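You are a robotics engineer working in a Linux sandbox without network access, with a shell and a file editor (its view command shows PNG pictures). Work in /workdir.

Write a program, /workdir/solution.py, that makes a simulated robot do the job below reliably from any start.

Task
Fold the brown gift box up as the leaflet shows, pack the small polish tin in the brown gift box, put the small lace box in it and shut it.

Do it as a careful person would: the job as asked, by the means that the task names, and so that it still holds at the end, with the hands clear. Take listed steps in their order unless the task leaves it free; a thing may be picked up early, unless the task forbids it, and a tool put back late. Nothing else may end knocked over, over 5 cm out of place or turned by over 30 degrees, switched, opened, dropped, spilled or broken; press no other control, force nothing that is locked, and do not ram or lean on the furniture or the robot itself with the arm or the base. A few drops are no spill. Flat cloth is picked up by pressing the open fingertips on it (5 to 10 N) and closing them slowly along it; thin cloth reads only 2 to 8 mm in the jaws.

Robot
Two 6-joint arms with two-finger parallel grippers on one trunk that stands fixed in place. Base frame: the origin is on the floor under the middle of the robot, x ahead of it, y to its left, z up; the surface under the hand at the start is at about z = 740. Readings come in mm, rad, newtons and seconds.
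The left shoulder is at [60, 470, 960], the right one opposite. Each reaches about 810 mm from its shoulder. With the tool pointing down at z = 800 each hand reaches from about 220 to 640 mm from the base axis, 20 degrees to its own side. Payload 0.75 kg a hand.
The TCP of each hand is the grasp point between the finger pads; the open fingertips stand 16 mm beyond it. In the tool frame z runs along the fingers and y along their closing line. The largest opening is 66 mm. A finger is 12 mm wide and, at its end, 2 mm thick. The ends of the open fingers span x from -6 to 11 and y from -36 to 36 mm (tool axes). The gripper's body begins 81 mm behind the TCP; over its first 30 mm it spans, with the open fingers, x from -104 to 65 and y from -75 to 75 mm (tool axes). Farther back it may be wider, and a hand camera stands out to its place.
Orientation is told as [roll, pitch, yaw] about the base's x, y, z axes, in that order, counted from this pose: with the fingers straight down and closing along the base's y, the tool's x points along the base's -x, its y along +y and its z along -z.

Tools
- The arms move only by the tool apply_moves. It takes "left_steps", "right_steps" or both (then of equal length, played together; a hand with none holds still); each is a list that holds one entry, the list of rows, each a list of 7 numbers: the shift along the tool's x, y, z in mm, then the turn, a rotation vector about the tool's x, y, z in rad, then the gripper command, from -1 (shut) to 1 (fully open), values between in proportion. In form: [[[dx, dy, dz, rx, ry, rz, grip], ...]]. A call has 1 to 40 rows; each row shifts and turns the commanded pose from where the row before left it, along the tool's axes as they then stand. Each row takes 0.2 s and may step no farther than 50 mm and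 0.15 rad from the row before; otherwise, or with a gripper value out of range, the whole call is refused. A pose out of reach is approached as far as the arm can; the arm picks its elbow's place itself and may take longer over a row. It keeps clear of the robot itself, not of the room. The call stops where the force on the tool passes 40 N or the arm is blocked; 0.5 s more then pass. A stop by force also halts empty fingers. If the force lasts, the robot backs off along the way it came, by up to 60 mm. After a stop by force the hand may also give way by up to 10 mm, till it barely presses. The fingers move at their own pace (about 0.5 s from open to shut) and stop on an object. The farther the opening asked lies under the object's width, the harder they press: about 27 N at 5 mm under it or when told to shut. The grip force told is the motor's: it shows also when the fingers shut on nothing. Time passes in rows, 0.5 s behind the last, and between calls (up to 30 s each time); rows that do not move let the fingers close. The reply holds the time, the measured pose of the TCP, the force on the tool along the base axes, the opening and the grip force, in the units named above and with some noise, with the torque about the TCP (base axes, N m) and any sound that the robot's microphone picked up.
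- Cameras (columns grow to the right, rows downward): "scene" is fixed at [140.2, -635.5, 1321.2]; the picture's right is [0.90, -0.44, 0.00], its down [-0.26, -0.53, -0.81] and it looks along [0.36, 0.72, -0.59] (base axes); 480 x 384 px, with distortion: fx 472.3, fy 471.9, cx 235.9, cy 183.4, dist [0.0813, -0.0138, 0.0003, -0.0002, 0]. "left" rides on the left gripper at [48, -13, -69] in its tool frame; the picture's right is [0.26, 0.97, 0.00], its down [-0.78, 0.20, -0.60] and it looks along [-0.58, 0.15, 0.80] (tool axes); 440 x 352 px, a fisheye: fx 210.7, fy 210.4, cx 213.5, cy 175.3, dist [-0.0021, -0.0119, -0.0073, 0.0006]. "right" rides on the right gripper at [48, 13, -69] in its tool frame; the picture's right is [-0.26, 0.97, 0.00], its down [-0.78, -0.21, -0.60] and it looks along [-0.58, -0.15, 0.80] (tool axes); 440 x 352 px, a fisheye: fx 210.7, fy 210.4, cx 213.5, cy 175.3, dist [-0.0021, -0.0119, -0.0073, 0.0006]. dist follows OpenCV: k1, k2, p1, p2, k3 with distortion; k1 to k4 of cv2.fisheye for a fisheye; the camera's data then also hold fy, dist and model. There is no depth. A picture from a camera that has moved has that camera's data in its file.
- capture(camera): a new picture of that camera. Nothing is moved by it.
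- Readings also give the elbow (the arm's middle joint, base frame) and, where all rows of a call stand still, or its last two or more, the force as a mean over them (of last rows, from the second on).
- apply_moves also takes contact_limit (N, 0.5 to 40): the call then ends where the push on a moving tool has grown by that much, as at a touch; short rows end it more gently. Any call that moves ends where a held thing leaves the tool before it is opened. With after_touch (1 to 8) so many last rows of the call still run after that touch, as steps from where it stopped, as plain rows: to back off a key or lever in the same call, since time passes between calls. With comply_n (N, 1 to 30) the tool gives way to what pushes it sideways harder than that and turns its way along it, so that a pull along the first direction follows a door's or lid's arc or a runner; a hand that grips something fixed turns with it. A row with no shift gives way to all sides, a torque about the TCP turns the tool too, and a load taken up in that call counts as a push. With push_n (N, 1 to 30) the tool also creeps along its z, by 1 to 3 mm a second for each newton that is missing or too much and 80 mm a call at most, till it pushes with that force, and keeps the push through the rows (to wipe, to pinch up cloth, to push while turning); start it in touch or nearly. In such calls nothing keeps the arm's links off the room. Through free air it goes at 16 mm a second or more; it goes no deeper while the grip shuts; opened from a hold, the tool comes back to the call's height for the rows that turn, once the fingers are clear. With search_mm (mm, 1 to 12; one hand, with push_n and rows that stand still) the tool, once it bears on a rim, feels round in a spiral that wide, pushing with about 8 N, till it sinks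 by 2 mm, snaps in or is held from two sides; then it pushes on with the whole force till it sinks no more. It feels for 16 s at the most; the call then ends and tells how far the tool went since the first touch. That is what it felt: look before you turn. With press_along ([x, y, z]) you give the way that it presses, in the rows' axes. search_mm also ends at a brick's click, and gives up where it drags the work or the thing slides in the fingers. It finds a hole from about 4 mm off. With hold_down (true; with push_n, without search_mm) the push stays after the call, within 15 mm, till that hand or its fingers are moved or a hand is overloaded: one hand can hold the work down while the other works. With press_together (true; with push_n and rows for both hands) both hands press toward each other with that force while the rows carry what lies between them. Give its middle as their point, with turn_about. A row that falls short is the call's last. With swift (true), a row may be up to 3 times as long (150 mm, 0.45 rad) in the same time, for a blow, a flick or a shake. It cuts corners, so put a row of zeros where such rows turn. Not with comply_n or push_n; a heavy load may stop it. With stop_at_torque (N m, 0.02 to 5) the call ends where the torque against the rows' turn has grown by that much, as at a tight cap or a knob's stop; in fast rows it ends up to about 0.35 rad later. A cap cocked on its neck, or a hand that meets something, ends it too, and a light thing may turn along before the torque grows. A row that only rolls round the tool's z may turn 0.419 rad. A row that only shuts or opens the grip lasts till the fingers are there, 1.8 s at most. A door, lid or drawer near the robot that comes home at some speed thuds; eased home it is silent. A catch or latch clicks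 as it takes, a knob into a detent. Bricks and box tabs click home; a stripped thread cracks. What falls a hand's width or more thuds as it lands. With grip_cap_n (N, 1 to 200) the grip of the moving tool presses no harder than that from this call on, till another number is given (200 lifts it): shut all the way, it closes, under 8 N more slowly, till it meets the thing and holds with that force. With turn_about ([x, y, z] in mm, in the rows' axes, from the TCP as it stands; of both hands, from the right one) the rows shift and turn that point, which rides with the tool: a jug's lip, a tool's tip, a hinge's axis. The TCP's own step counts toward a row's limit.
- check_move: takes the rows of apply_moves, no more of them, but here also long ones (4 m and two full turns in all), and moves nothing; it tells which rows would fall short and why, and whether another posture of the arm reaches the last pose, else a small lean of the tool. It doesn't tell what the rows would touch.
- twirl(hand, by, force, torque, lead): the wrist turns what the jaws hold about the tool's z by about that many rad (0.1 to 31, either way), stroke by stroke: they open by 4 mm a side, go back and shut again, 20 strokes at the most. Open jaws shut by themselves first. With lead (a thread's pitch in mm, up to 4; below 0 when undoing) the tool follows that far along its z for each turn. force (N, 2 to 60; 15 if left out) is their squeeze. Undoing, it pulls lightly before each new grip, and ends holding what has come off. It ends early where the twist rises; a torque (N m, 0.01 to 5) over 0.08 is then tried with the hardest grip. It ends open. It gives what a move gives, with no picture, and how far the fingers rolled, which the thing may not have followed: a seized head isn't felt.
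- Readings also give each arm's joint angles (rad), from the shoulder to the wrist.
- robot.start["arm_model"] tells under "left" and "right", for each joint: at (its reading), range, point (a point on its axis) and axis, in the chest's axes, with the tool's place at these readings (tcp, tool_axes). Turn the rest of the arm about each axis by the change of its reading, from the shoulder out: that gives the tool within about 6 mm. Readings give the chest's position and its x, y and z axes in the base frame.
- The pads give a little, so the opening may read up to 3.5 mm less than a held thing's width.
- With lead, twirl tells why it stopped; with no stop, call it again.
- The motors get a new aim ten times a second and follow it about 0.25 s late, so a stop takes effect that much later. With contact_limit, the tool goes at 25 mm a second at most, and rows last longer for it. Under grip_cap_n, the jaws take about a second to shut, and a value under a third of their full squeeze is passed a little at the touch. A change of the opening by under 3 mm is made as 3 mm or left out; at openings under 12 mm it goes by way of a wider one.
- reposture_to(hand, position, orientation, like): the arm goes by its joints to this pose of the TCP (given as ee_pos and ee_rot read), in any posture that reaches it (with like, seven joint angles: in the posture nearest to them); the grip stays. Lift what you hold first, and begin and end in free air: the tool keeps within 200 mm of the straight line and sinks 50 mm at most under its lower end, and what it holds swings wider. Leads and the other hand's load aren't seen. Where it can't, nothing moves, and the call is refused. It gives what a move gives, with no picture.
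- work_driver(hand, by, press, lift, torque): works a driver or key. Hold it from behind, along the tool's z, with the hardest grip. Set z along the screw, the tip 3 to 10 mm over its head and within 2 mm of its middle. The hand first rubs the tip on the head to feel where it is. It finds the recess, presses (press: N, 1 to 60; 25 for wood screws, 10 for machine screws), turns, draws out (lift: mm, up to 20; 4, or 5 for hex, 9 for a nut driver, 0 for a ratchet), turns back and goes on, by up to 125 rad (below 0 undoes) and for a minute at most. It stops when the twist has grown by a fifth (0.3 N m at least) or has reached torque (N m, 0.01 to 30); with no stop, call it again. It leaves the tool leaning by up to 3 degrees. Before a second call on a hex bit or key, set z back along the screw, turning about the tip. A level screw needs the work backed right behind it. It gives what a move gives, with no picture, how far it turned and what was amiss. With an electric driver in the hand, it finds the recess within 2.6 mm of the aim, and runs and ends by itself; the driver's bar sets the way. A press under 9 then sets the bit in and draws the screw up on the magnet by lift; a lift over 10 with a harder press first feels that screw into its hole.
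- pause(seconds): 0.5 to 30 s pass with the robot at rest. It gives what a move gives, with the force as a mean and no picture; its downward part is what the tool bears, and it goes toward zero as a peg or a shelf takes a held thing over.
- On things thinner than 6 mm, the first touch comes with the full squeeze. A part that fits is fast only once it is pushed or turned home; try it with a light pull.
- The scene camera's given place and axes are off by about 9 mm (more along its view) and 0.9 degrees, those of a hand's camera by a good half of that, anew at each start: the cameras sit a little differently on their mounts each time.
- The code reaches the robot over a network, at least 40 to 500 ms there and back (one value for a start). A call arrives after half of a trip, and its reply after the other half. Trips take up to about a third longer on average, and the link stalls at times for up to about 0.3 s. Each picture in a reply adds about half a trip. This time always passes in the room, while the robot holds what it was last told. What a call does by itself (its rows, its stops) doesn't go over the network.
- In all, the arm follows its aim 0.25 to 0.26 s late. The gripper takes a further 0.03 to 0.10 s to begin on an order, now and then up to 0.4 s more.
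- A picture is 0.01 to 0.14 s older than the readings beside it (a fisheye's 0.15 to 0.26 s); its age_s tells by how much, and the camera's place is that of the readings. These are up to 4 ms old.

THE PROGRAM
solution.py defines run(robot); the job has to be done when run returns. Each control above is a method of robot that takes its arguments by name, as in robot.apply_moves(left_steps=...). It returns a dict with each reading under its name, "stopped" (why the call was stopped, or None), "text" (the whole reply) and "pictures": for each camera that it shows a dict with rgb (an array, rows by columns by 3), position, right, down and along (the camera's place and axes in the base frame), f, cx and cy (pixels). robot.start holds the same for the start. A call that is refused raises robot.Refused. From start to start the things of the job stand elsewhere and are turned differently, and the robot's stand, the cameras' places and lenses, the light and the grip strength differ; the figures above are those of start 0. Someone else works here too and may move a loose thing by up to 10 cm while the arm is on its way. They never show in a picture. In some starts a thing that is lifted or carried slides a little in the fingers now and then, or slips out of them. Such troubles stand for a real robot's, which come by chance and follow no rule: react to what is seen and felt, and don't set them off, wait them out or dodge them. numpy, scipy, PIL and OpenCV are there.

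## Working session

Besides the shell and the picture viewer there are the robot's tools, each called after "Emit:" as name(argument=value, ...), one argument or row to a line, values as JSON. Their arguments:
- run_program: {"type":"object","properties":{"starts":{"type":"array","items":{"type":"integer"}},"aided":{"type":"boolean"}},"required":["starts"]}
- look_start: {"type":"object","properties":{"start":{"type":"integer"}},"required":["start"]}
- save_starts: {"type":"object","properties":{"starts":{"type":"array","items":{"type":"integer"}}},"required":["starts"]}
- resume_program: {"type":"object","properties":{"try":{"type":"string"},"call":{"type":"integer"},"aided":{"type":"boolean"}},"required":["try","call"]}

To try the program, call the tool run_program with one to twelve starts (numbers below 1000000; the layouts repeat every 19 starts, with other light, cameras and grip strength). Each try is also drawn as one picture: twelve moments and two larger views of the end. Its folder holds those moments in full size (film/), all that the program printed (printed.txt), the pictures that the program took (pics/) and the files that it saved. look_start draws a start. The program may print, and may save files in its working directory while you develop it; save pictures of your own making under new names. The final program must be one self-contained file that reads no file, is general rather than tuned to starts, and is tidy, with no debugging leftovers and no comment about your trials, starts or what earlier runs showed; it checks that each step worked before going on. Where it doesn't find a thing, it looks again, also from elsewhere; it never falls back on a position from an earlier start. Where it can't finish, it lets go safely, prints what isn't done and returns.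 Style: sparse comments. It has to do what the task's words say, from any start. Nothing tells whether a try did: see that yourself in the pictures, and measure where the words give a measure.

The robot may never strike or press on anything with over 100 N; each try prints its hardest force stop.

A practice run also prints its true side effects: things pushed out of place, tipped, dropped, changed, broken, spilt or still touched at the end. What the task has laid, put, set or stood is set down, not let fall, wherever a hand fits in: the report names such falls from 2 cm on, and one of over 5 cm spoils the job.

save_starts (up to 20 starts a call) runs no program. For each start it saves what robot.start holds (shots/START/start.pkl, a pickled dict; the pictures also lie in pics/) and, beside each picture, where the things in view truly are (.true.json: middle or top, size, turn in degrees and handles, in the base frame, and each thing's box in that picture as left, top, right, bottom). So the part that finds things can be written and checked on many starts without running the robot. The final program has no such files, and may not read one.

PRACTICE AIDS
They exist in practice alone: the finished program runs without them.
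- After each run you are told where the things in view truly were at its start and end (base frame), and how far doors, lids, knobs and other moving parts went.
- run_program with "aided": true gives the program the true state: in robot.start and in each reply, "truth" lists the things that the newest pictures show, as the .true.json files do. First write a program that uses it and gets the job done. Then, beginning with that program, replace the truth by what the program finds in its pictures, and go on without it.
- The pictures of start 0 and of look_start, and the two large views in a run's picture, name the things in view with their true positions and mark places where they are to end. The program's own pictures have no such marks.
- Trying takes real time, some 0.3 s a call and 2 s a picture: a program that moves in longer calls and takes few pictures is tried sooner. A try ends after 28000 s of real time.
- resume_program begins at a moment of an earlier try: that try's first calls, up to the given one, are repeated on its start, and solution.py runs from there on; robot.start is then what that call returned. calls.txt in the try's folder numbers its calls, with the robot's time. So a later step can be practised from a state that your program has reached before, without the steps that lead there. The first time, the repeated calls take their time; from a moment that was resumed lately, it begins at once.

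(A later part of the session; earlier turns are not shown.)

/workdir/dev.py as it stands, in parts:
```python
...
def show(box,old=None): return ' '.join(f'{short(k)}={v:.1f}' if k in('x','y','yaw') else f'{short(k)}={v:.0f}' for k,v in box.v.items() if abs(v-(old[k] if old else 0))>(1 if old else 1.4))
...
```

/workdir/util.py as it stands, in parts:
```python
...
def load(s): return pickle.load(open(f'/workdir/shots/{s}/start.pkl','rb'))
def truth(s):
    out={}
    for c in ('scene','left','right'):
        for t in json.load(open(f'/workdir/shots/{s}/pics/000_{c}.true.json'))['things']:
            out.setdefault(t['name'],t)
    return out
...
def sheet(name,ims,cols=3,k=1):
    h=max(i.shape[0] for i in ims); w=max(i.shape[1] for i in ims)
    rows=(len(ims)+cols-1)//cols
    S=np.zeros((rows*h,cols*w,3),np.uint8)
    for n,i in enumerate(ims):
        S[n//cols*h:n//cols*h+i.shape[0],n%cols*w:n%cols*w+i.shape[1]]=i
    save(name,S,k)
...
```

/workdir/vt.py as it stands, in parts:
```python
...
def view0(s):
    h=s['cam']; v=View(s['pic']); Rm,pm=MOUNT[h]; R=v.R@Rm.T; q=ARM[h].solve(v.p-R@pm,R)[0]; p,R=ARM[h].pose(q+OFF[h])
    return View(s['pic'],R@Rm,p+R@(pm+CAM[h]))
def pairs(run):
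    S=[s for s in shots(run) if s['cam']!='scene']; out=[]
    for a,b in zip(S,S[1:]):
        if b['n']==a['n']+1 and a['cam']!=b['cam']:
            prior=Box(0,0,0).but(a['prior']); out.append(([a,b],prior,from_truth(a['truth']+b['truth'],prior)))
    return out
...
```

```bash
cd /workdir; cat dev.py dry.py dry_mock.py show.py util.py solution.py; cat flat.py; ls runs | tail -20; ls shots; ls shots/0 shots/0/pics
```

```text
"""harness: truth-based looks, logging, checkpoints"""
import sys,glob,pickle,os,time,traceback
SRC=''.join(open(f).read() for f in sorted(glob.glob('/workdir/src/*.py')))
open('/tmp/all.py','w').write(SRC); exec(compile(SRC,'/tmp/all.py','exec'))
np.set_printoptions(precision=1,suppress=True,linewidth=200)
DRY=bool(os.environ.get('DRY'))
def from_truth(t,box):
    t={x['name'][15:] or 'base':x for x in t if x['name'].startswith('brown gift box') and 'inside' not in x['name']}
    box=box.but({k:x['now'] for k,x in t.items() if 'now' in x})
    if 'base' in t: box=box.but({'x':t['base']['centre'][0],'y':t['base']['centre'][1],'yaw':t['base']['yaw']%360})
    keys=['x','y','yaw','z','rock','roll']+[k for k in CREASES if k not in t]; v0=np.array([box[k] for k in keys],float)
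    def res(v):
        F=box.but(dict(zip(keys,v))).frames(); r=[(v-v0)[3:]*.003]
        for k,x in t.items():
            if k=='base': r.append(F[k][1]-x['centre'])
            else:
                R,o=F[PANELS[k][0]]; a=R@PANELS[k][2][:,0]; d=x['pivot']-(R@PANELS[k][1]+o); r.append(d if 'ear' in k else d-a*(a@d))
        return np.concatenate(r)
    s=least_squares(res,v0,loss='soft_l1',max_nfev=15); x=s.x.copy(); x[3:]=(x[3:]+150)%360-150; return box.but(dict(zip(keys,x)))
def short(k): return ''.join(w[0] for w in k.split()) if ' ' in k else k
def show(box,old=None): return ' '.join(f'{short(k)}={v:.1f}' if k in('x','y','yaw') else f'{short(k)}={v:.0f}' for k,v in box.v.items() if abs(v-(old[k] if old else 0))>(1 if old else 1.4))
class Spy:
    def __init__(s,robot,n): s.r=robot; s.n=n; s.start=robot.start; s.last=robot.start; s.Refused=getattr(robot,'Refused',Exception); s.sounds=[]
    def __getattr__(s,k):
        def f(**kw):
            r=getattr(s.r,k)(**kw); s.n+=1; s.last=r
            s.sounds+=[l for l in r['text'].split('\n') if any(w in l for w in('sound','click','thud','heard','out of reach'))]
            return r
        return f
Top=[c for c in list(globals().values()) if isinstance(c,type) and issubclass(c,Mover)][-1]
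class Dev(Top):
    truthful=True
    def note(s,*a):
        o=[]
        for h,arm in s.arm.items():
            e=arm.tip()[0]-arm.goal()[0]
            if norm(e)>2: o.append(h[0].upper()+'e'+str(s.box.axes().T@e))
            if norm(e)>12: o.append('dq'+str(((arm.q-arm.wanted)*1000).round().astype(int))+str(arm.sense).replace(' ',''))
        t=s.robot.last.get('truth')
        now=from_truth(t,s.box) if t and any('gift' in x['name'] for x in t) else None
        txt='' if now is None else show(now,getattr(s,'shown',None) if a[0]==' ' else None)
        if now is not None: s.shown=now
        print(s.robot.n,*a,*o,'|',txt,*s.robot.sounds,file=LOG,flush=True); s.robot.sounds=[]
    verbose=False; snaps={}
    def why(s,h,e):
        if os.environ.get('WHY'): print('   why',h,e,[f.name for f in traceback.extract_tb(e.__traceback__)][2:],file=LOG)
    def send(s,rows,**k):
        r=Top.send(s,rows,**k)
        if s.verbose and not DRY:
            f=[x.name for x in traceback.extract_stack()[-4:-1]]
            s.note(' ',[x for x in f if x not in('move',)][-1],*[h[0].upper()+str((s.box.axes().T@(s.arm[h].tip()[0]-s.box.at([0,0,0]))).round().astype(int))+'w%.0f'%s.arm[h].opening for h in rows])
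        for c in s.snaps.pop(s.robot.n,()): s.snap(c); s.robot.n-=1
        if DRY:
            for h in rows:
                c=clearance(s.balls_of(h),s.fixtures,s.balls_of(OTHER[h]))
                if c<0: print(s.robot.n,'TIGHT',h,round(float(c)),round(float(clearance(s.balls_of(h),s.fixtures))))
        return r
    def n(s,h,*w): s.note(*w,s.arm[h].opening,s.robot.last.get(h+'_grip_force'))
    def snap(s,c):
        if DRY: return
        r=s.robot.capture(camera=c); SHOTS.append(dict(cam=c,pic=r['pictures'][c],q={h:a.q.copy() for h,a in s.arm.items()},w={h:a.opening for h,a in s.arm.items()},truth=r.get('truth'),prior=s.box.v,n=s.robot.n))
        pickle.dump(SHOTS,open('shots.pkl','wb')); return r
    def look(s,*hands,**k):
        if not s.truthful: return Top.look(s,*hands,**k)
        if DRY: return
        T=[]
        for h in hands or HANDS: T+=s.snap(h)['truth']
        s.box=from_truth(T,s.box); print(s.robot.n,f'look#{len(SHOTS)-1}',show(s.box),file=LOG,flush=True)
    def mark(s,name):
        d={k:v for k,v in s.__dict__.items() if k!='robot'}
        MARKS[name]=pickle.dumps((d,s.robot.n)); pickle.dump(MARKS,open('marks.pkl','wb')); print(f'== {name} call {s.robot.n}',file=LOG,flush=True)
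SHOTS=[];MARKS={};LOG=None
def rundir(n): return glob.glob(f'/workdir/runs/{n:03d}_*')[0]
def job(robot,run=None,mark=None):
    global LOG; LOG=sys.stdout if DRY else open('log.txt','w')
    if run is None: j=Dev(Spy(robot,0))
    else:
        d,n=pickle.loads(pickle.load(open(rundir(run)+'/marks.pkl','rb'))[mark]); j=Dev.__new__(Dev); j.__dict__.update(d); j.robot=Spy(robot,n)
    if DRY: robot.job=j
    return j
def guarded(f):
    def run(robot):
        try: f(robot)
        except Exception: traceback.print_exc(limit=-4,file=LOG); LOG.flush()
    return run
def known0(j):
    j.arm['left'].offset=rad([.7,0,.4,-2,-1.3,3]); j.arm['right'].offset=rad([-.1,.3,-.4,.1,0,-.2]); j.box=Box(395,29,175)
    j.fixtures+=[block((-97,-210,0),(97,210,60),turn(2,rad(-7)),(719,-6,740)),block((-60,-210,0),(97,210,150),turn(2,rad(-7)),(719,-6,740)),block((-10,-210,0),(97,210,265),turn(2,rad(-7)),(719,-6,740)),block((289,256,740),(343,310,759)),block((500,245,740),(578,325,758))]
    for h in HANDS: j.anchor(h)
    j.home(*HANDS)
def tabnote(j,w,h='left'):
    t=j.robot.last.get('truth')
    if not t: return
    b=from_truth(t,j.box); R,t0=b.frames()['base']; tab=R.T@(b.on('inner wall',[0,-170.5,0])-t0)
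    print(j.robot.n,w,j.arm[h].opening,j.robot.last.get(h+'_grip_force'),'tab y %.2f z %.2f'%(tab[1],tab[2]+1.4),*['%.1f'%b[k] for k in('front wall','wall top','inner wall','left side','right side','left front ear','right front ear','rock')],*j.robot.sounds,file=LOG,flush=True); j.robot.sounds=[]
"""kinematic dry run of solution.py: python3 dry.py [start]"""
import sys,os,runpy,time
os.environ['DRY']='1'
from util import load
import dev; from dev import *
from dry_mock import Mock
os.makedirs('/tmp/dry',exist_ok=True); os.chdir('/tmp/dry'); t=time.time()
runpy.run_path('/workdir/solution.py')['run'](Mock(int(sys.argv[1]) if len(sys.argv)>1 else 0)); print('dry ok',round(time.time()-t,1),'s')
from util import load
from dev import *
class Mock:
    def __init__(s,n): s.start=load(n); s.job=None
    def reply(s,**k):
        r=dict(s.start); r['text']=''; r['stopped']=None
        for h,a in s.job.arm.items():
            p,R=a.pose(a.wanted); r[h+'_ee_pos']=p-R@TIP; r[h+'_ee_rot']=Rotation.from_matrix(R@DOWN).as_euler('xyz'); r[h+'_opening']=max(a.width,2)
        return r
    apply_moves=pause=reposture_to=reply
    def capture(s,**k): return dict(text='',stopped=None,pictures={})
import sys,glob
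from util import *
d=sorted(glob.glob('/workdir/runs/*'))[-1] if len(sys.argv)<2 or sys.argv[1]=='-' else glob.glob(f'/workdir/runs/{int(sys.argv[1]):03d}_*')[0]
print(d); print(open(d+'/log.txt').read()[-6000:])
try:
    S=pickle.load(open(d+'/shots.pkl','rb')); idx=[int(a) for a in sys.argv[2:]] or range(len(S))[-3:]
    ims=[S[i]['pic']['rgb'].copy() for i in idx]
    for i,im in zip(idx,ims): cv2.putText(im,str(i),(3,18),0,.6,(0,255,0),2)
    sheet('a',ims,min(len(ims),3) if len(ims)!=4 else 2)
except Exception as e: print(e)
import numpy as np, cv2, pickle, json
from PIL import Image
def load(s): return pickle.load(open(f'/workdir/shots/{s}/start.pkl','rb'))
def truth(s):
    out={}
    for c in ('scene','left','right'):
        for t in json.load(open(f'/workdir/shots/{s}/pics/000_{c}.true.json'))['things']:
            out.setdefault(t['name'],t)
    return out
def save(name,img,k=1):
    if k!=1: img=cv2.resize(img,None,fx=k,fy=k,interpolation=cv2.INTER_CUBIC)
    Image.fromarray(img).save(f'/workdir/v/{name}.png')
def sheet(name,ims,cols=3,k=1):
    h=max(i.shape[0] for i in ims); w=max(i.shape[1] for i in ims)
    rows=(len(ims)+cols-1)//cols
    S=np.zeros((rows*h,cols*w,3),np.uint8)
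    for n,i in enumerate(ims):
        S[n//cols*h:n//cols*h+i.shape[0],n%cols*w:n%cols*w+i.shape[1]]=i
    save(name,S,k)
def shots(run):
    import glob
    d=sorted(glob.glob(f'/workdir/runs/{run:03d}_*'))[0]
    return pickle.load(open(d+'/shots.pkl','rb'))
import sys; sys.path.insert(0,'/workdir')
from dev import *
LID=[(x,y) for x in(0,30,-30) for y in(150,180,130)]
@guarded
def run(robot):
    j=job(robot,52,'back'); j.verbose=True
    j.shut(); j.snap('scene')
import numpy as np, cv2
from cam import *; from kin import rod, rlog
from scipy.ndimage import map_coordinates
T=2.8
HALF=[(0,277),(66,277),(77,237.3),(82,237.3),(82.5,229.5),(121.5,215),(121.5,164),(111,142),(100,129),(88,121),None,
 (89.5,118),(122,118),(132.5,99.5),(132.5,63),(134.3,63),(134.3,-63),(132.5,-63),(132.5,-105),(123,-123),(89.5,-123),None,
 (82.5,-123),(80,-167),(65,-167),(63,-171),(32,-171),(30,-167),(0,-167),None,
 (30,-58.5),(30,-62.5),(65,-62.5),(65,-58.5),(30,-58.5)]
def samples(half=HALF,step=3.):
    P=[];N=[];E=[]
    for sg in(1,-1):
        for i,(a,b) in enumerate(zip(half,half[1:])):
            if a is None or b is None: continue
            a,b=np.array(a,float),np.array(b,float); L=np.linalg.norm(b-a)
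            if L<9: continue
            d=(b-a)/L; n=np.array([-d[1],d[0]])
            for t in np.linspace(3,L-3,max(2,int(L/step))):
                P.append(np.r_[(a+d*t)*[sg,1],T]); N.append(np.r_[n*[sg,1],0]); E.append(i)
    return np.array(P),np.array(N),np.array(E)
SP,SN,SE=samples()
def prep(pic):
    g=pic['rgb'].astype(np.float32); v=cv2.GaussianBlur(g[...,1]*0.6+g[...,0]*0.4,(0,0),0.7)
    dark=(cv2.GaussianBlur(g.max(2),(0,0),1)<48).astype(np.uint8)
    dark=cv2.morphologyEx(dark,cv2.MORPH_OPEN,np.ones((5,5),np.uint8))
    return v,cv2.dilate(dark,np.ones((7,7),np.uint8))>0
def measure(pic,v,bad,pose,L,P=SP,N=SN):
    u=proj(pic,P,pose); t=proj(pic,P+np.cross([0,0,1],N),pose)-u; o=proj(pic,P+N,pose)-u
    n=np.stack([-t[:,1],t[:,0]],1); n/=np.linalg.norm(n,axis=1)[:,None]; n*=np.sign((n*o).sum(1))[:,None]
    s=np.arange(-L-1,L+1.01,.5); Q=u[:,None]+n[:,None]*s[None,:,None]
    I=map_coordinates(v,[Q[...,1],Q[...,0]],order=1,mode='nearest')
    B=map_coordinates(bad.astype(np.uint8),[Q[...,1],Q[...,0]],order=0,cval=1)>0
    G=(I[:,:-4]-I[:,4:])/(I[:,:-4]+20); G[B[:,2:-2]]=0; s=s[2:-2]
    k=np.argmax(G*np.exp(-.5*(s/L)**2),1); i=np.arange(len(k)); kk=np.clip(k,1,len(s)-2)
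    a,b,c=G[i,kk-1],G[i,kk],G[i,kk+1]
    d=s[kk]+.5*np.clip(.5*(a-c)/np.minimum(a-2*b+c,-1e-6),-1,1)
    front=((P-pose[1])@pose[0])[:,2]>0
    ok=(b>0.06)&(k==kk)&~B[:,B.shape[1]//2]&front&(a>0)&(c>0)
    return u,n,d,ok,G
def bump(pose,x): return rod(x[3:])@pose[0],pose[1]+x[:3]
def fit(pic,pose):
    v,bad=prep(pic); best=None
    for L in(25,18,12,8,5,3,2,2):
        u,n,d,ok,_=measure(pic,v,bad,pose,L); tgt=u+n*d[:,None]; x=np.zeros(6); p0=pose
        for it in range(4):
            u=proj(pic,SP,pose); r=((tgt-u)*n).sum(1)
            Jm=np.stack([((proj(pic,SP,bump(pose,np.eye(6)[j]*e))-u)*n).sum(1)/e for j,e in enumerate([.1]*3+[1e-4]*3)],1)
            w=ok/(1+(r/(L*.25))**2)**(2 if L<6 else 1)
            Hs=Jm.T@(Jm*w[:,None]); dx=np.linalg.solve(Hs+np.diag([.01]*3+[100]*3)*(L if L>4 else .01),Jm.T@(w*r)); pose=bump(pose,dx)
    return pose,r,ok,np.linalg.inv(Hs+1e-6*np.eye(6))
def draw(pic,pose,ok=None):
    im=pic['rgb'].copy()
    for i,u in enumerate(proj(pic,SP,pose)): cv2.circle(im,(int(round(u[0])),int(round(u[1]))),0,(0,255,0) if ok is None or ok[i] else (255,0,0))
    return im
034_start0
035_start0
036_start0
037_start0
038_start0
039_start0
040_start0
041_start0
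042_start0
043_start0
044_start0
045_start0
046_start0
047_start0
048_start0
049_start0
050_start0
051_start0
052_start0
053_start0
0
1
10
11
12
13
14
15
16
17
18
2
3
4
5
6
7
8
9
shots/0:
pics
start.pkl

shots/0/pics:
000_left.json
000_left.png
000_left.true.json
000_right.json
000_right.png
000_right.true.json
000_scene.json
000_scene.png
000_scene.true.json
```

```bash
cd /workdir; python3 - <<'E'
from util import *
ims=[]
for s in (0,3,8):
    st=load(s)
    for c in ('scene','left','right'): ims.append(st['pictures'][c]['rgb'])
sheet('a',ims,3)
t=truth(0)
for k,v in t.items():
    if 'gift box' not in k or k=='brown gift box' or 'inside' in k: print(k,v)
print({k:(v if k!='rgb' else 0) for k,v in load(0)['pictures']['left'].items()})
E
```

```text
brown gift box {'name': 'brown gift box', 'centre': [395.0, 29.0, 741.0], 'size': [173.0, 133.0, 3.0], 'yaw': 175.0, 'tilt': 0, 'foot_top_z': [740.0, 743.0], 'box': [146, 178, 253, 239]}
small polish tin {'name': 'small polish tin', 'centre': [316.0, 283.0, 749.0], 'size': [54.0, 53.0, 19.0], 'yaw': -86.0, 'tilt': 0, 'foot_top_z': [740.0, 759.0], 'box': [109, 141, 134, 160]}
brown gift box inside {'name': 'brown gift box inside', 'top': [395.0, 28.0, 743.0], 'size': [146.0, 96.0], 'yaw': 175.0}
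small lace box {'name': 'small lace box', 'centre': [538.0, 285.0, 749.0], 'size': [75.0, 42.0, 18.0], 'yaw': -131.0, 'tilt': 0, 'foot_top_z': [740.0, 758.0], 'box': [198, 117, 223, 140]}
shoe cream jar {'name': 'shoe cream jar', 'centre': [378.0, 455.0, 766.0], 'size': [41.0, 41.0, 53.0], 'yaw': -85.0, 'tilt': 0, 'foot_top_z': [740.0, 793.0], 'box': [117, 94, 135, 119]}
foot rest {'name': 'foot rest', 'centre': [403.0, 540.0, 753.0], 'size': [148.0, 55.0, 26.0], 'yaw': 0.0, 'tilt': 0, 'foot_top_z': [740.0, 766.0], 'box': [99, 88, 150, 107]}
thumb nut {'name': 'thumb nut', 'centre': [528.0, 540.0, 747.0], 'size': [25.0, 24.0, 14.0], 'yaw': 0.0, 'tilt': 0, 'foot_top_z': [740.0, 754.0], 'box': [166, 85, 176, 93]}
{'position': array([ 353.4,  354. , 1093.7]), 'right': array([-0.254 ,  0.9672,  0.0072]), 'down': array([0.781 , 0.2007, 0.5914]), 'along': array([ 0.5706,  0.1557, -0.8063]), 'f': 210.7, 'cx': 213.5, 'cy': 175.3, 'fy': 210.4, 'dist': array([-0.0021, -0.0119, -0.0073,  0.0006]), 'model': 'fisheye', 'age_s': 0.169, 'rgb': 0}
```

View /workdir/v/a.png

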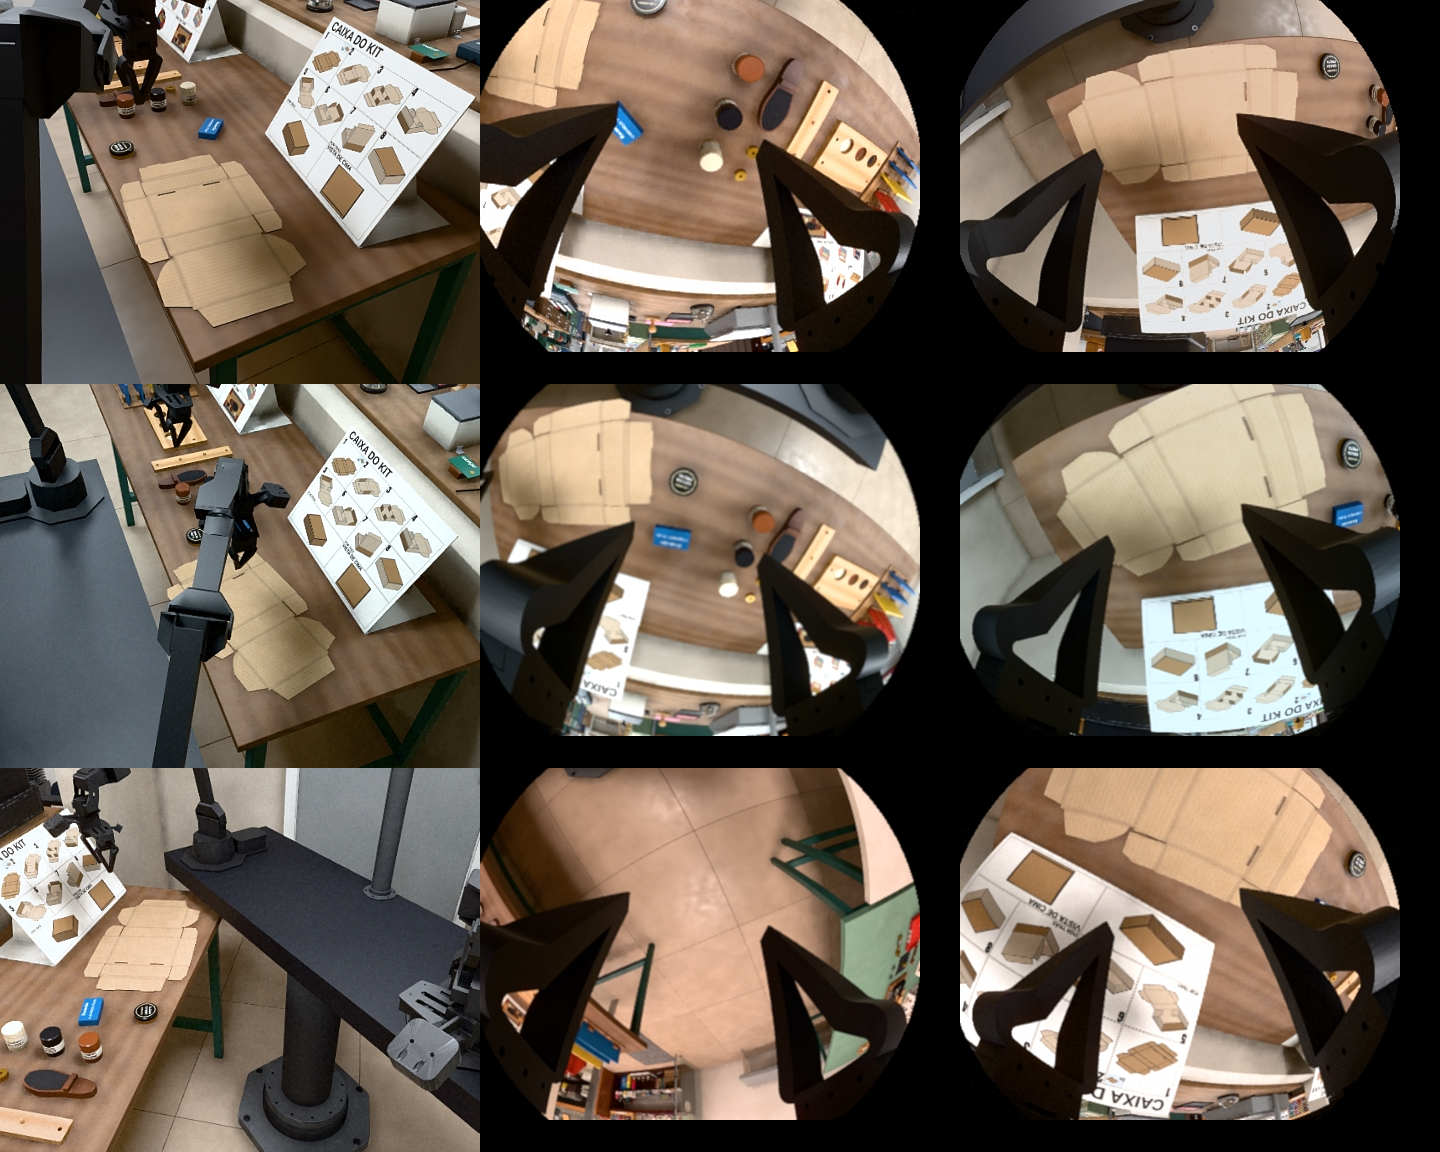

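```bash
cd /workdir; cat > t.py <<'E'
from vt import *
ims=[]
for run in (43,45,46,50,52,53):
    for sh,prior,tb in pairs(run):
        print(run,sh[0]['n'],[s['cam'] for s in sh],show(tb),'|| prior diff',show(prior,tb))
P=pairs(45)
for sh,prior,tb in [P[2],P[5],pairs(52)[-1]]:
    for s in sh: ims.append(view0(s).rgb)
sheet('a',ims[0::2]+ims[1::2],3)
E
python3 t.py
```

```text
43 57 ['left', 'right'] x=415.9 y=-10.7 yaw=135.5 lid=16 lf=6 ls=88 lbe=-16 || prior diff x=424.4 y=-16.7 z=1 bw=-2 lid=21 rs=0 rbe=0 ls=87 lbe=0
43 82 ['left', 'right'] x=417.7 y=-16.4 yaw=134.4 lid=15 lf=6 rs=95 rfe=-40 rbe=-40 ls=88 lbe=-16 || prior diff x=416.2 y=-10.7 yaw=135.5 bw=-2 rs=87 rfe=0 rbe=1
43 101 ['left', 'right'] x=417.4 y=-16.5 yaw=134.3 lid=15 lf=6 rs=88 rfe=92 rbe=-40 ls=88 lbe=-16 || prior diff rs=95 rfe=90
43 119 ['left', 'right'] x=440.5 y=-1.7 yaw=141.4 z=5 rock=-2 bw=-6 lid=17 lf=6 rs=88 rfe=92 rbe=-40 ls=88 lbe=54 || prior diff x=417.4 y=-16.5 yaw=134.3 z=0 rock=0 fw=0 bw=-0 lid=15 lbe=90
45 98 ['left', 'right'] x=417.0 y=-16.2 yaw=134.8 lid=15 lf=6 rs=88 rfe=93 rbe=-40 ls=88 lbe=-16 || prior diff rs=95 rfe=90
45 113 ['left', 'right'] x=414.5 y=-15.5 yaw=134.1 lid=16 lf=6 rs=88 rfe=93 rbe=-40 ls=87 lbe=92 || prior diff x=417.0 lbe=90
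45 122 ['left', 'right'] x=417.9 y=18.0 yaw=196.4 lid=16 lf=6 rs=89 rfe=93 rbe=-40 ls=87 lfe=-16 lbe=92 || prior diff x=420.0 y=20.0 lfe=0
45 137 ['left', 'right'] x=416.8 y=17.6 yaw=196.4 lid=16 lf=6 rs=89 rfe=93 rbe=-40 ls=88 lfe=92 lbe=92 || prior diff x=417.9 lfe=90
45 152 ['left', 'right'] x=413.5 y=16.4 yaw=195.6 lid=16 lf=6 rs=88 rfe=93 rbe=93 ls=88 lfe=92 lbe=92 || prior diff x=416.8 y=17.6 rs=89 rbe=90
45 176 ['left', 'right'] x=413.8 y=12.1 yaw=196.1 fw=44 lid=16 lf=6 rs=88 rfe=92 rbe=93 ls=88 lfe=92 lbe=92 || prior diff y=16.1 z=1 fw=47 iw=-0 bw=-2
45 203 ['left', 'right'] x=413.2 y=2.7 yaw=196.0 fw=89 wt=89 iw=90 lid=16 lf=6 rs=90 rfe=90 rbe=93 ls=89 lfe=90 lbe=92 || prior diff x=414.9 y=6.9 rs=88 rfe=92 ls=88 lfe=92
45 212 ['left', 'right'] x=400.0 y=86.7 yaw=195.0 fw=89 wt=88 iw=91 lid=16 lf=6 rs=90 rfe=90 rbe=93 ls=90 lfe=90 lbe=92 || prior diff y=90.0 wt=89
45 234 ['left', 'right'] x=397.7 y=87.8 yaw=197.0 fw=89 wt=88 iw=91 lid=15 lf=6 rs=90 rfe=90 rbe=93 rlw=103 ls=89 lfe=90 lbe=92 || prior diff x=400.0 y=86.7 yaw=195.0 lid=16 rlw=90
45 256 ['left', 'right'] x=395.8 y=93.1 yaw=196.2 fw=89 wt=88 iw=91 bw=-2 lid=15 lf=104 rs=90 rfe=90 rbe=93 rlw=103 ls=89 lfe=90 lbe=92 || prior diff x=397.7 y=87.8 lf=91
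46 265 ['left', 'right'] x=412.2 y=59.3 yaw=145.0 fw=89 wt=88 iw=91 lid=16 lf=104 rs=90 rfe=90 rbe=93 rlw=103 ls=90 lfe=90 lbe=92 || prior diff x=415.0 llw=-0
46 285 ['left', 'right'] x=405.8 y=65.2 yaw=145.1 fw=89 wt=88 iw=91 bw=-2 lid=15 lf=104 rs=90 rfe=90 rbe=93 rlw=103 ls=90 lfe=90 lbe=92 llw=100 || prior diff x=412.2 y=59.3 llw=87
50 251 ['left', 'right'] x=397.3 y=90.1 yaw=196.2 fw=89 wt=87 iw=92 bw=-2 lid=15 lf=38 rs=90 rfe=90 rbe=93 rlw=103 ls=89 lfe=90 lbe=92 || prior diff y=87.8 wt=88 iw=91 lf=53
50 260 ['left', 'right'] x=413.7 y=57.2 yaw=144.7 fw=89 wt=87 iw=92 lid=16 lf=38 rs=90 rfe=90 rbe=93 rlw=103 ls=90 lfe=90 lbe=92 || prior diff x=415.0 y=60.0 llw=-0
50 279 ['left', 'right'] x=409.0 y=63.6 yaw=144.1 fw=89 wt=87 iw=92 lid=15 lf=38 rs=90 rfe=90 rbe=93 rlw=103 ls=91 lfe=90 lbe=92 llw=82 || prior diff x=413.7 y=57.2 llw=84
50 300 ['left', 'right'] x=408.7 y=64.9 yaw=144.3 fw=89 wt=87 iw=92 bw=47 lid=23 lf=36 rs=90 rfe=90 rbe=93 rlw=103 ls=90 lfe=90 lbe=92 llw=82 || prior diff y=63.6 z=1 bw=49 lf=38
50 329 ['left', 'right'] x=455.1 y=138.5 yaw=154.2 fw=89 wt=87 iw=92 bw=49 lid=27 lf=36 rs=90 rfe=90 rbe=93 rlw=103 ls=89 lfe=90 lbe=92 llw=81 || prior diff x=408.7 y=64.9 yaw=144.3 bw=89 lid=91 lf=88
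52 279 ['left', 'right'] x=409.0 y=63.1 yaw=144.0 fw=89 wt=87 iw=92 bw=-2 lid=15 lf=38 rs=90 rfe=90 rbe=93 rlw=103 ls=89 lfe=90 lbe=92 llw=96 || prior diff x=413.7 y=57.2 llw=83
52 301 ['left', 'right'] x=408.8 y=65.8 yaw=144.0 fw=89 wt=87 iw=92 bw=45 lid=24 lf=37 rs=90 rfe=90 rbe=93 rlw=103 ls=89 lfe=90 lbe=92 llw=96 || prior diff y=63.1 z=1 bw=49 lid=22 lf=38
52 329 ['left', 'right'] x=405.3 y=70.1 yaw=142.5 fw=89 wt=87 iw=92 bw=52 lid=51 lf=37 rs=90 rfe=90 rbe=90 rlw=103 ls=89 lfe=90 lbe=89 llw=96 || prior diff x=408.8 y=65.8 yaw=144.0 bw=90 lid=90 lf=88 rbe=93 lbe=92
53 329 ['left', 'right'] x=405.4 y=68.0 yaw=145.3 fw=89 wt=87 iw=92 bw=88 lid=94 lf=85 rs=90 rfe=90 rbe=93 rlw=102 ls=90 lfe=90 lbe=92 llw=96 || prior diff x=408.8 y=65.8 yaw=144.0 bw=90 lid=90 lf=88
```

View /workdir/v/a.png

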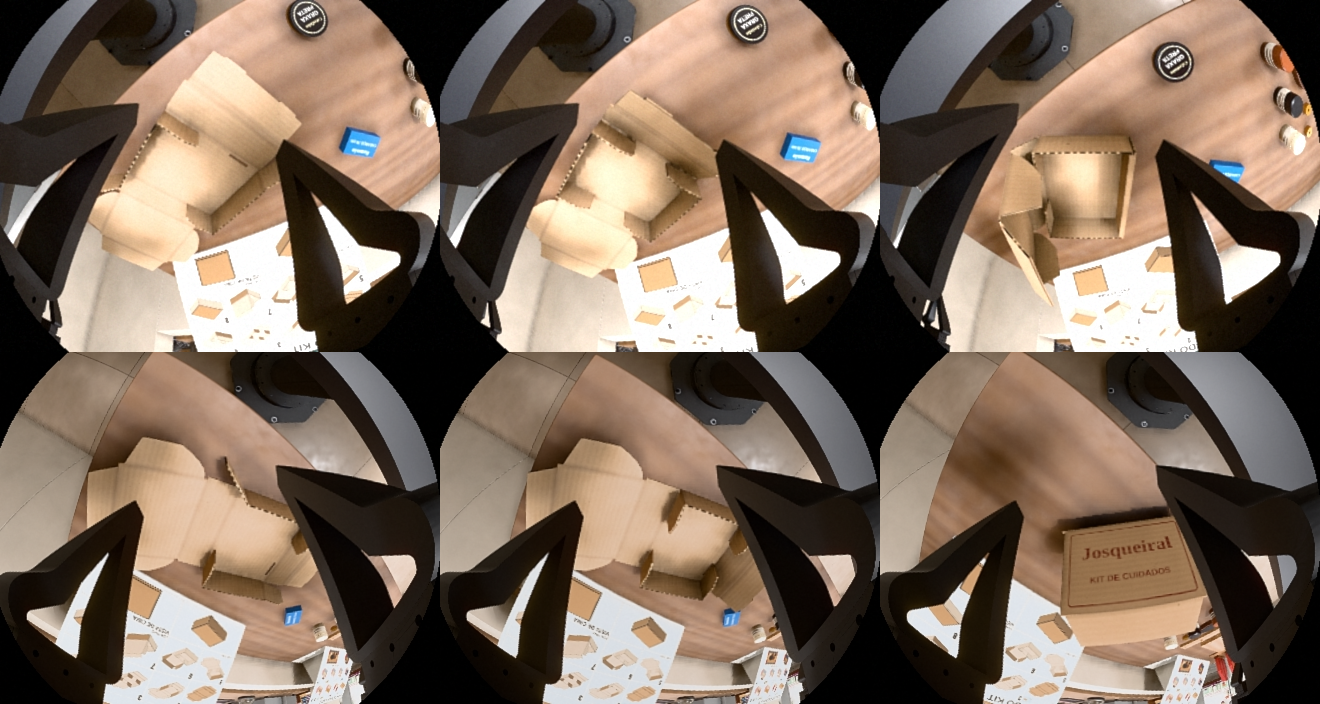

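```bash
cd /workdir; cat > t.py <<'E'
from vt import *
P=pairs(45); ims=[]
for s in P[5][0]+pairs(52)[1][0][1:]:
    rgb=s['pic']['rgb']; g=np.log(cv2.GaussianBlur(rgb.astype(np.float32),(0,0),.7)+10)
    L=g@np.float32([.3,.5,.2]); C=cv2.GaussianBlur(g@np.float32([-1,2,-1]),(0,0),1)
    def mag(a): return np.hypot(cv2.Scharr(a,-1,1,0),cv2.Scharr(a,-1,0,1))/32
    m=mag(L); 
    gray=lambda a:np.dstack([np.clip(a*255,0,255).astype(np.uint8)]*3)
    ims+=[gray(m/(m+.03)),gray(C*3+.5),gray(mag(C)*25)]
sheet('a',ims,3)
E
python3 t.py
```

```text
(no output)
```

View /workdir/v/a.png

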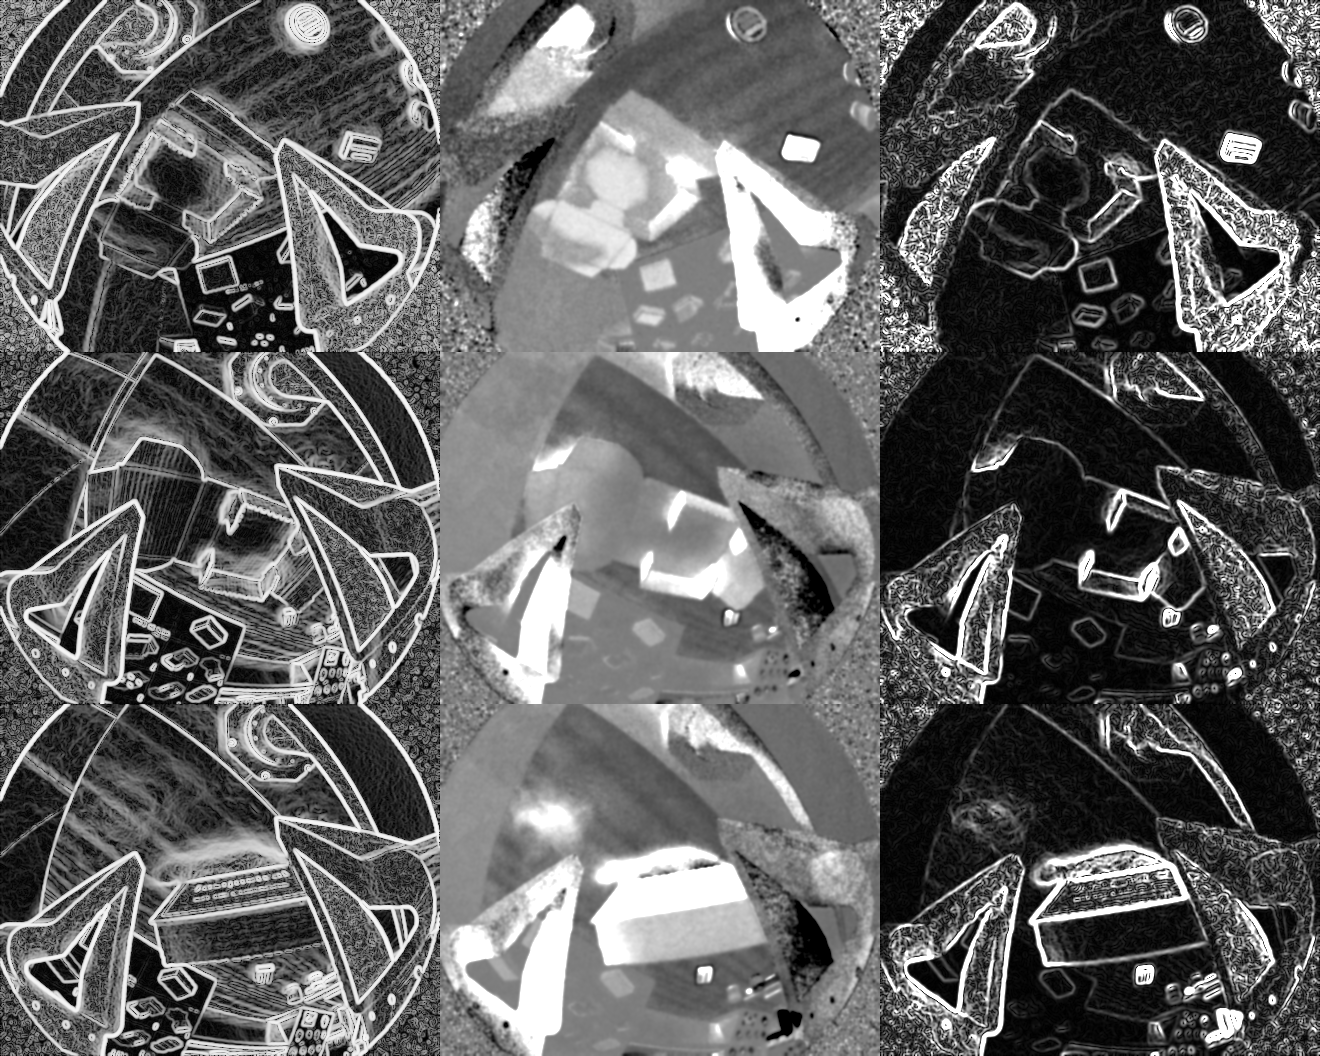

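```bash
cd /workdir; cat old/an3.py | head -60; python3 - <<'E'
from util import *
for s in range(19):
    t=truth(s)
    L=[(k,v['centre'],v.get('size'),v.get('yaw')) for k,v in t.items() if 'leaf' in k or 'sheet' in k or 'stand' in k or 'card' in k]
    print(s,L, [ (k[6:9],t[k]['centre'][:2],t[k]['size'],t[k]['yaw']) for k in ('small polish tin','small lace box') if k in t])
print(list(truth(3).keys()))
E
```

```text
from util import *; from flat import *; from kin import *; from lib0 import rpy
from scipy.optimize import least_squares
np.set_printoptions(precision=1,suppress=True,linewidth=200)
S=shots(4); st,data=pickle.load(open('runs/004_start0/data.pkl','rb')); F=pickle.load(open('fit4.pkl','rb'))
K={h:Kin(st,h) for h in('left','right')}
obs={'left':[],'right':[]}; prev=None
for (c,pic,r,_),(c,pose,C,g,n),d in zip(S,F,data):
    q=np.array(r[c+'_joint angles'])[J]; k=K[c]; pe,Re=np.array(r[c+'_ee_pos']),rpy(r[c+'_ee_rot'])
    q,_=k.ik(pe,Re,q); R,p=campose(pic); dr=np.sign(q-prev) if prev is not None else q*0; prev=q
    if g>130: obs[c].append((q,Re.T@R,Re.T@(p-pe),pose,C,dr))
def grav(k,q):
    p,R,A,P=k.chain(q); com=[(P[1]+P[2])/2,(P[2]+P[4])/2,p-R[:,2]*130-R[:,0]*10]; m=[.8,.9,.9]; first=[1,2,5]
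    return np.array([sum(mm*A[j]@np.cross((c-P[j])/1000,[0,0,-9.81]) for c,mm,f in zip(com,m,first) if j<=f) for j in range(6)])
def run(use):
    def res(x,show=False):
        out=[]; RB=Rz(np.radians(175)+x[2]); pB=np.array([395+x[0],29+x[1],740.])
        for n,h in enumerate(('left','right')):
            y=x[3+n*30:33+n*30]; k=K[h]; E=[]
            for q,Rm,pm,pose,C,dr in obs[h]:
                g=grav(k,q)
                p,R=k.fk(q+y[:6]+y[12:18]*g*use[0]+y[18:24]*np.tanh(g/.02)*use[1]+y[24:30]*dr*use[2]); pc=p+R@(pm+y[6:9]); Rc=R@rod(y[9:12])@Rm
                e=np.r_[pose[1]-RB.T@(pc-pB),rlog(pose[0]@(RB.T@Rc).T)]; E.append(e*[1,1,1,57,57,57])
                out+=list(np.linalg.solve(np.linalg.cholesky(C*.25+np.diag([.3]*3+[.002]*3)**2),e))
            if show: print(h,'rms',np.sqrt((np.array(E)**2).mean(0)).round(2).tolist(),'\n off',np.degrees(y[:6]),'cam',y[6:9],np.degrees(y[9:12]),'flex',np.degrees(y[12:18]).round(2).tolist(),'play',np.degrees(y[18:24]).round(2).tolist(),'dir',np.degrees(y[24:30]).round(2).tolist())
            out+=list(y/([.03]*6+[4]*3+[.01]*3+[.02]*18))
        return np.r_[out,x[:2]/.3,x[2]/.005]
    s=least_squares(res,np.zeros(63),x_scale=np.r_[1,1,.01,([.01]*6+[1]*3+[.01]*21)*2]); print(use,s.cost,s.x[:3]*[1,1,57]); res(s.x,True)
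for u in((0,0,0),(1,0,0),(1,1,0),(1,1,1)): run(u)
print(obs['left'][0][1:3],obs['right'][0][1:3])
0 [] [('pol', [316.0, 283.0], [54.0, 53.0, 19.0], -86.0), ('lac', [538.0, 285.0], [75.0, 42.0, 18.0], -131.0)]
1 [] [('pol', [387.0, 274.0], [54.0, 53.0, 19.0], -74.0), ('lac', [590.0, 243.0], [75.0, 42.0, 18.0], -89.0)]
2 [] [('pol', [344.0, 313.0], [54.0, 53.0, 19.0], -52.0), ('lac', [524.0, 301.0], [75.0, 42.0, 18.0], -67.0)]
3 [] [('pol', [363.0, 293.0], [54.0, 53.0, 19.0], -92.0), ('lac', [485.0, 304.0], [75.0, 42.0, 18.0], -83.0)]
4 [] [('pol', [380.0, 321.0], [54.0, 53.0, 19.0], -64.0), ('lac', [484.0, 240.0], [75.0, 42.0, 18.0], -116.0)]
5 [] [('pol', [440.0, 277.0], [54.0, 53.0, 19.0], -92.0), ('lac', [554.0, 217.0], [75.0, 42.0, 18.0], -96.0)]
6 [] [('pol', [395.0, 284.0], [54.0, 53.0, 19.0], -99.0), ('lac', [555.0, 215.0], [75.0, 42.0, 18.0], -98.0)]
7 [] [('pol', [378.0, 273.0], [54.0, 53.0, 19.0], -73.0), ('lac', [566.0, 232.0], [75.0, 42.0, 18.0], -99.0)]
8 [('leaflet', [550.0, -515.0, 873.0], [420.0, 193.0, 265.0], -138.0)] [('pol', [519.0, 4.0], [54.0, 53.0, 19.0], -115.0), ('lac', [620.0, -72.0], [75.0, 42.0, 18.0], -119.0)]
9 [] [('pol', [360.0, 317.0], [54.0, 53.0, 19.0], -43.0), ('lac', [488.0, 260.0], [75.0, 42.0, 18.0], -112.0)]
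10 [] [('pol', [361.0, 319.0], [54.0, 53.0, 19.0], -104.0), ('lac', [478.0, 315.0], [75.0, 42.0, 18.0], -120.0)]
11 [] [('pol', [405.0, 280.0], [54.0, 53.0, 19.0], -75.0), ('lac', [537.0, 282.0], [75.0, 42.0, 18.0], -76.0)]
12 [] [('pol', [379.0, 316.0], [54.0, 53.0, 19.0], -85.0), ('lac', [499.0, 287.0], [75.0, 42.0, 18.0], -61.0)]
13 [] [('pol', [333.0, 327.0], [54.0, 53.0, 19.0], -91.0), ('lac', [501.0, 317.0], [75.0, 42.0, 18.0], -102.0)]
14 [] [('pol', [379.0, 288.0], [54.0, 53.0, 19.0], -45.0), ('lac', [524.0, 310.0], [75.0, 42.0, 18.0], -80.0)]
15 [] [('pol', [379.0, 289.0], [54.0, 53.0, 19.0], -85.0), ('lac', [497.0, 310.0], [75.0, 42.0, 18.0], -95.0)]
16 [('leaflet', [646.0, -382.0, 873.0], [420.0, 193.0, 265.0], -130.0)] [('pol', [449.0, 9.0], [54.0, 53.0, 19.0], -134.0), ('lac', [533.0, 60.0], [75.0, 42.0, 18.0], -125.0)]
17 [] [('pol', [352.0, 292.0], [54.0, 53.0, 19.0], -102.0), ('lac', [564.0, 259.0], [75.0, 42.0, 18.0], -104.0)]
18 [] [('pol', [339.0, 291.0], [54.0, 53.0, 19.0], -99.0), ('lac', [448.0, 306.0], [75.0, 42.0, 18.0], -81.0)]
['brown gift box', 'small polish tin', 'brown gift box inside', 'small lace box', 'brown gift box back wall', 'brown gift box right side', 'brown gift box right back ear', 'brown gift box lid', 'brown gift box front wall', 'brown gift box right lid wing', 'brown gift box right front ear', 'brown gift box left side', 'brown gift box left back ear', 'brown gift box wall top', 'brown gift box inner wall', 'brown gift box left lid wing']
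```

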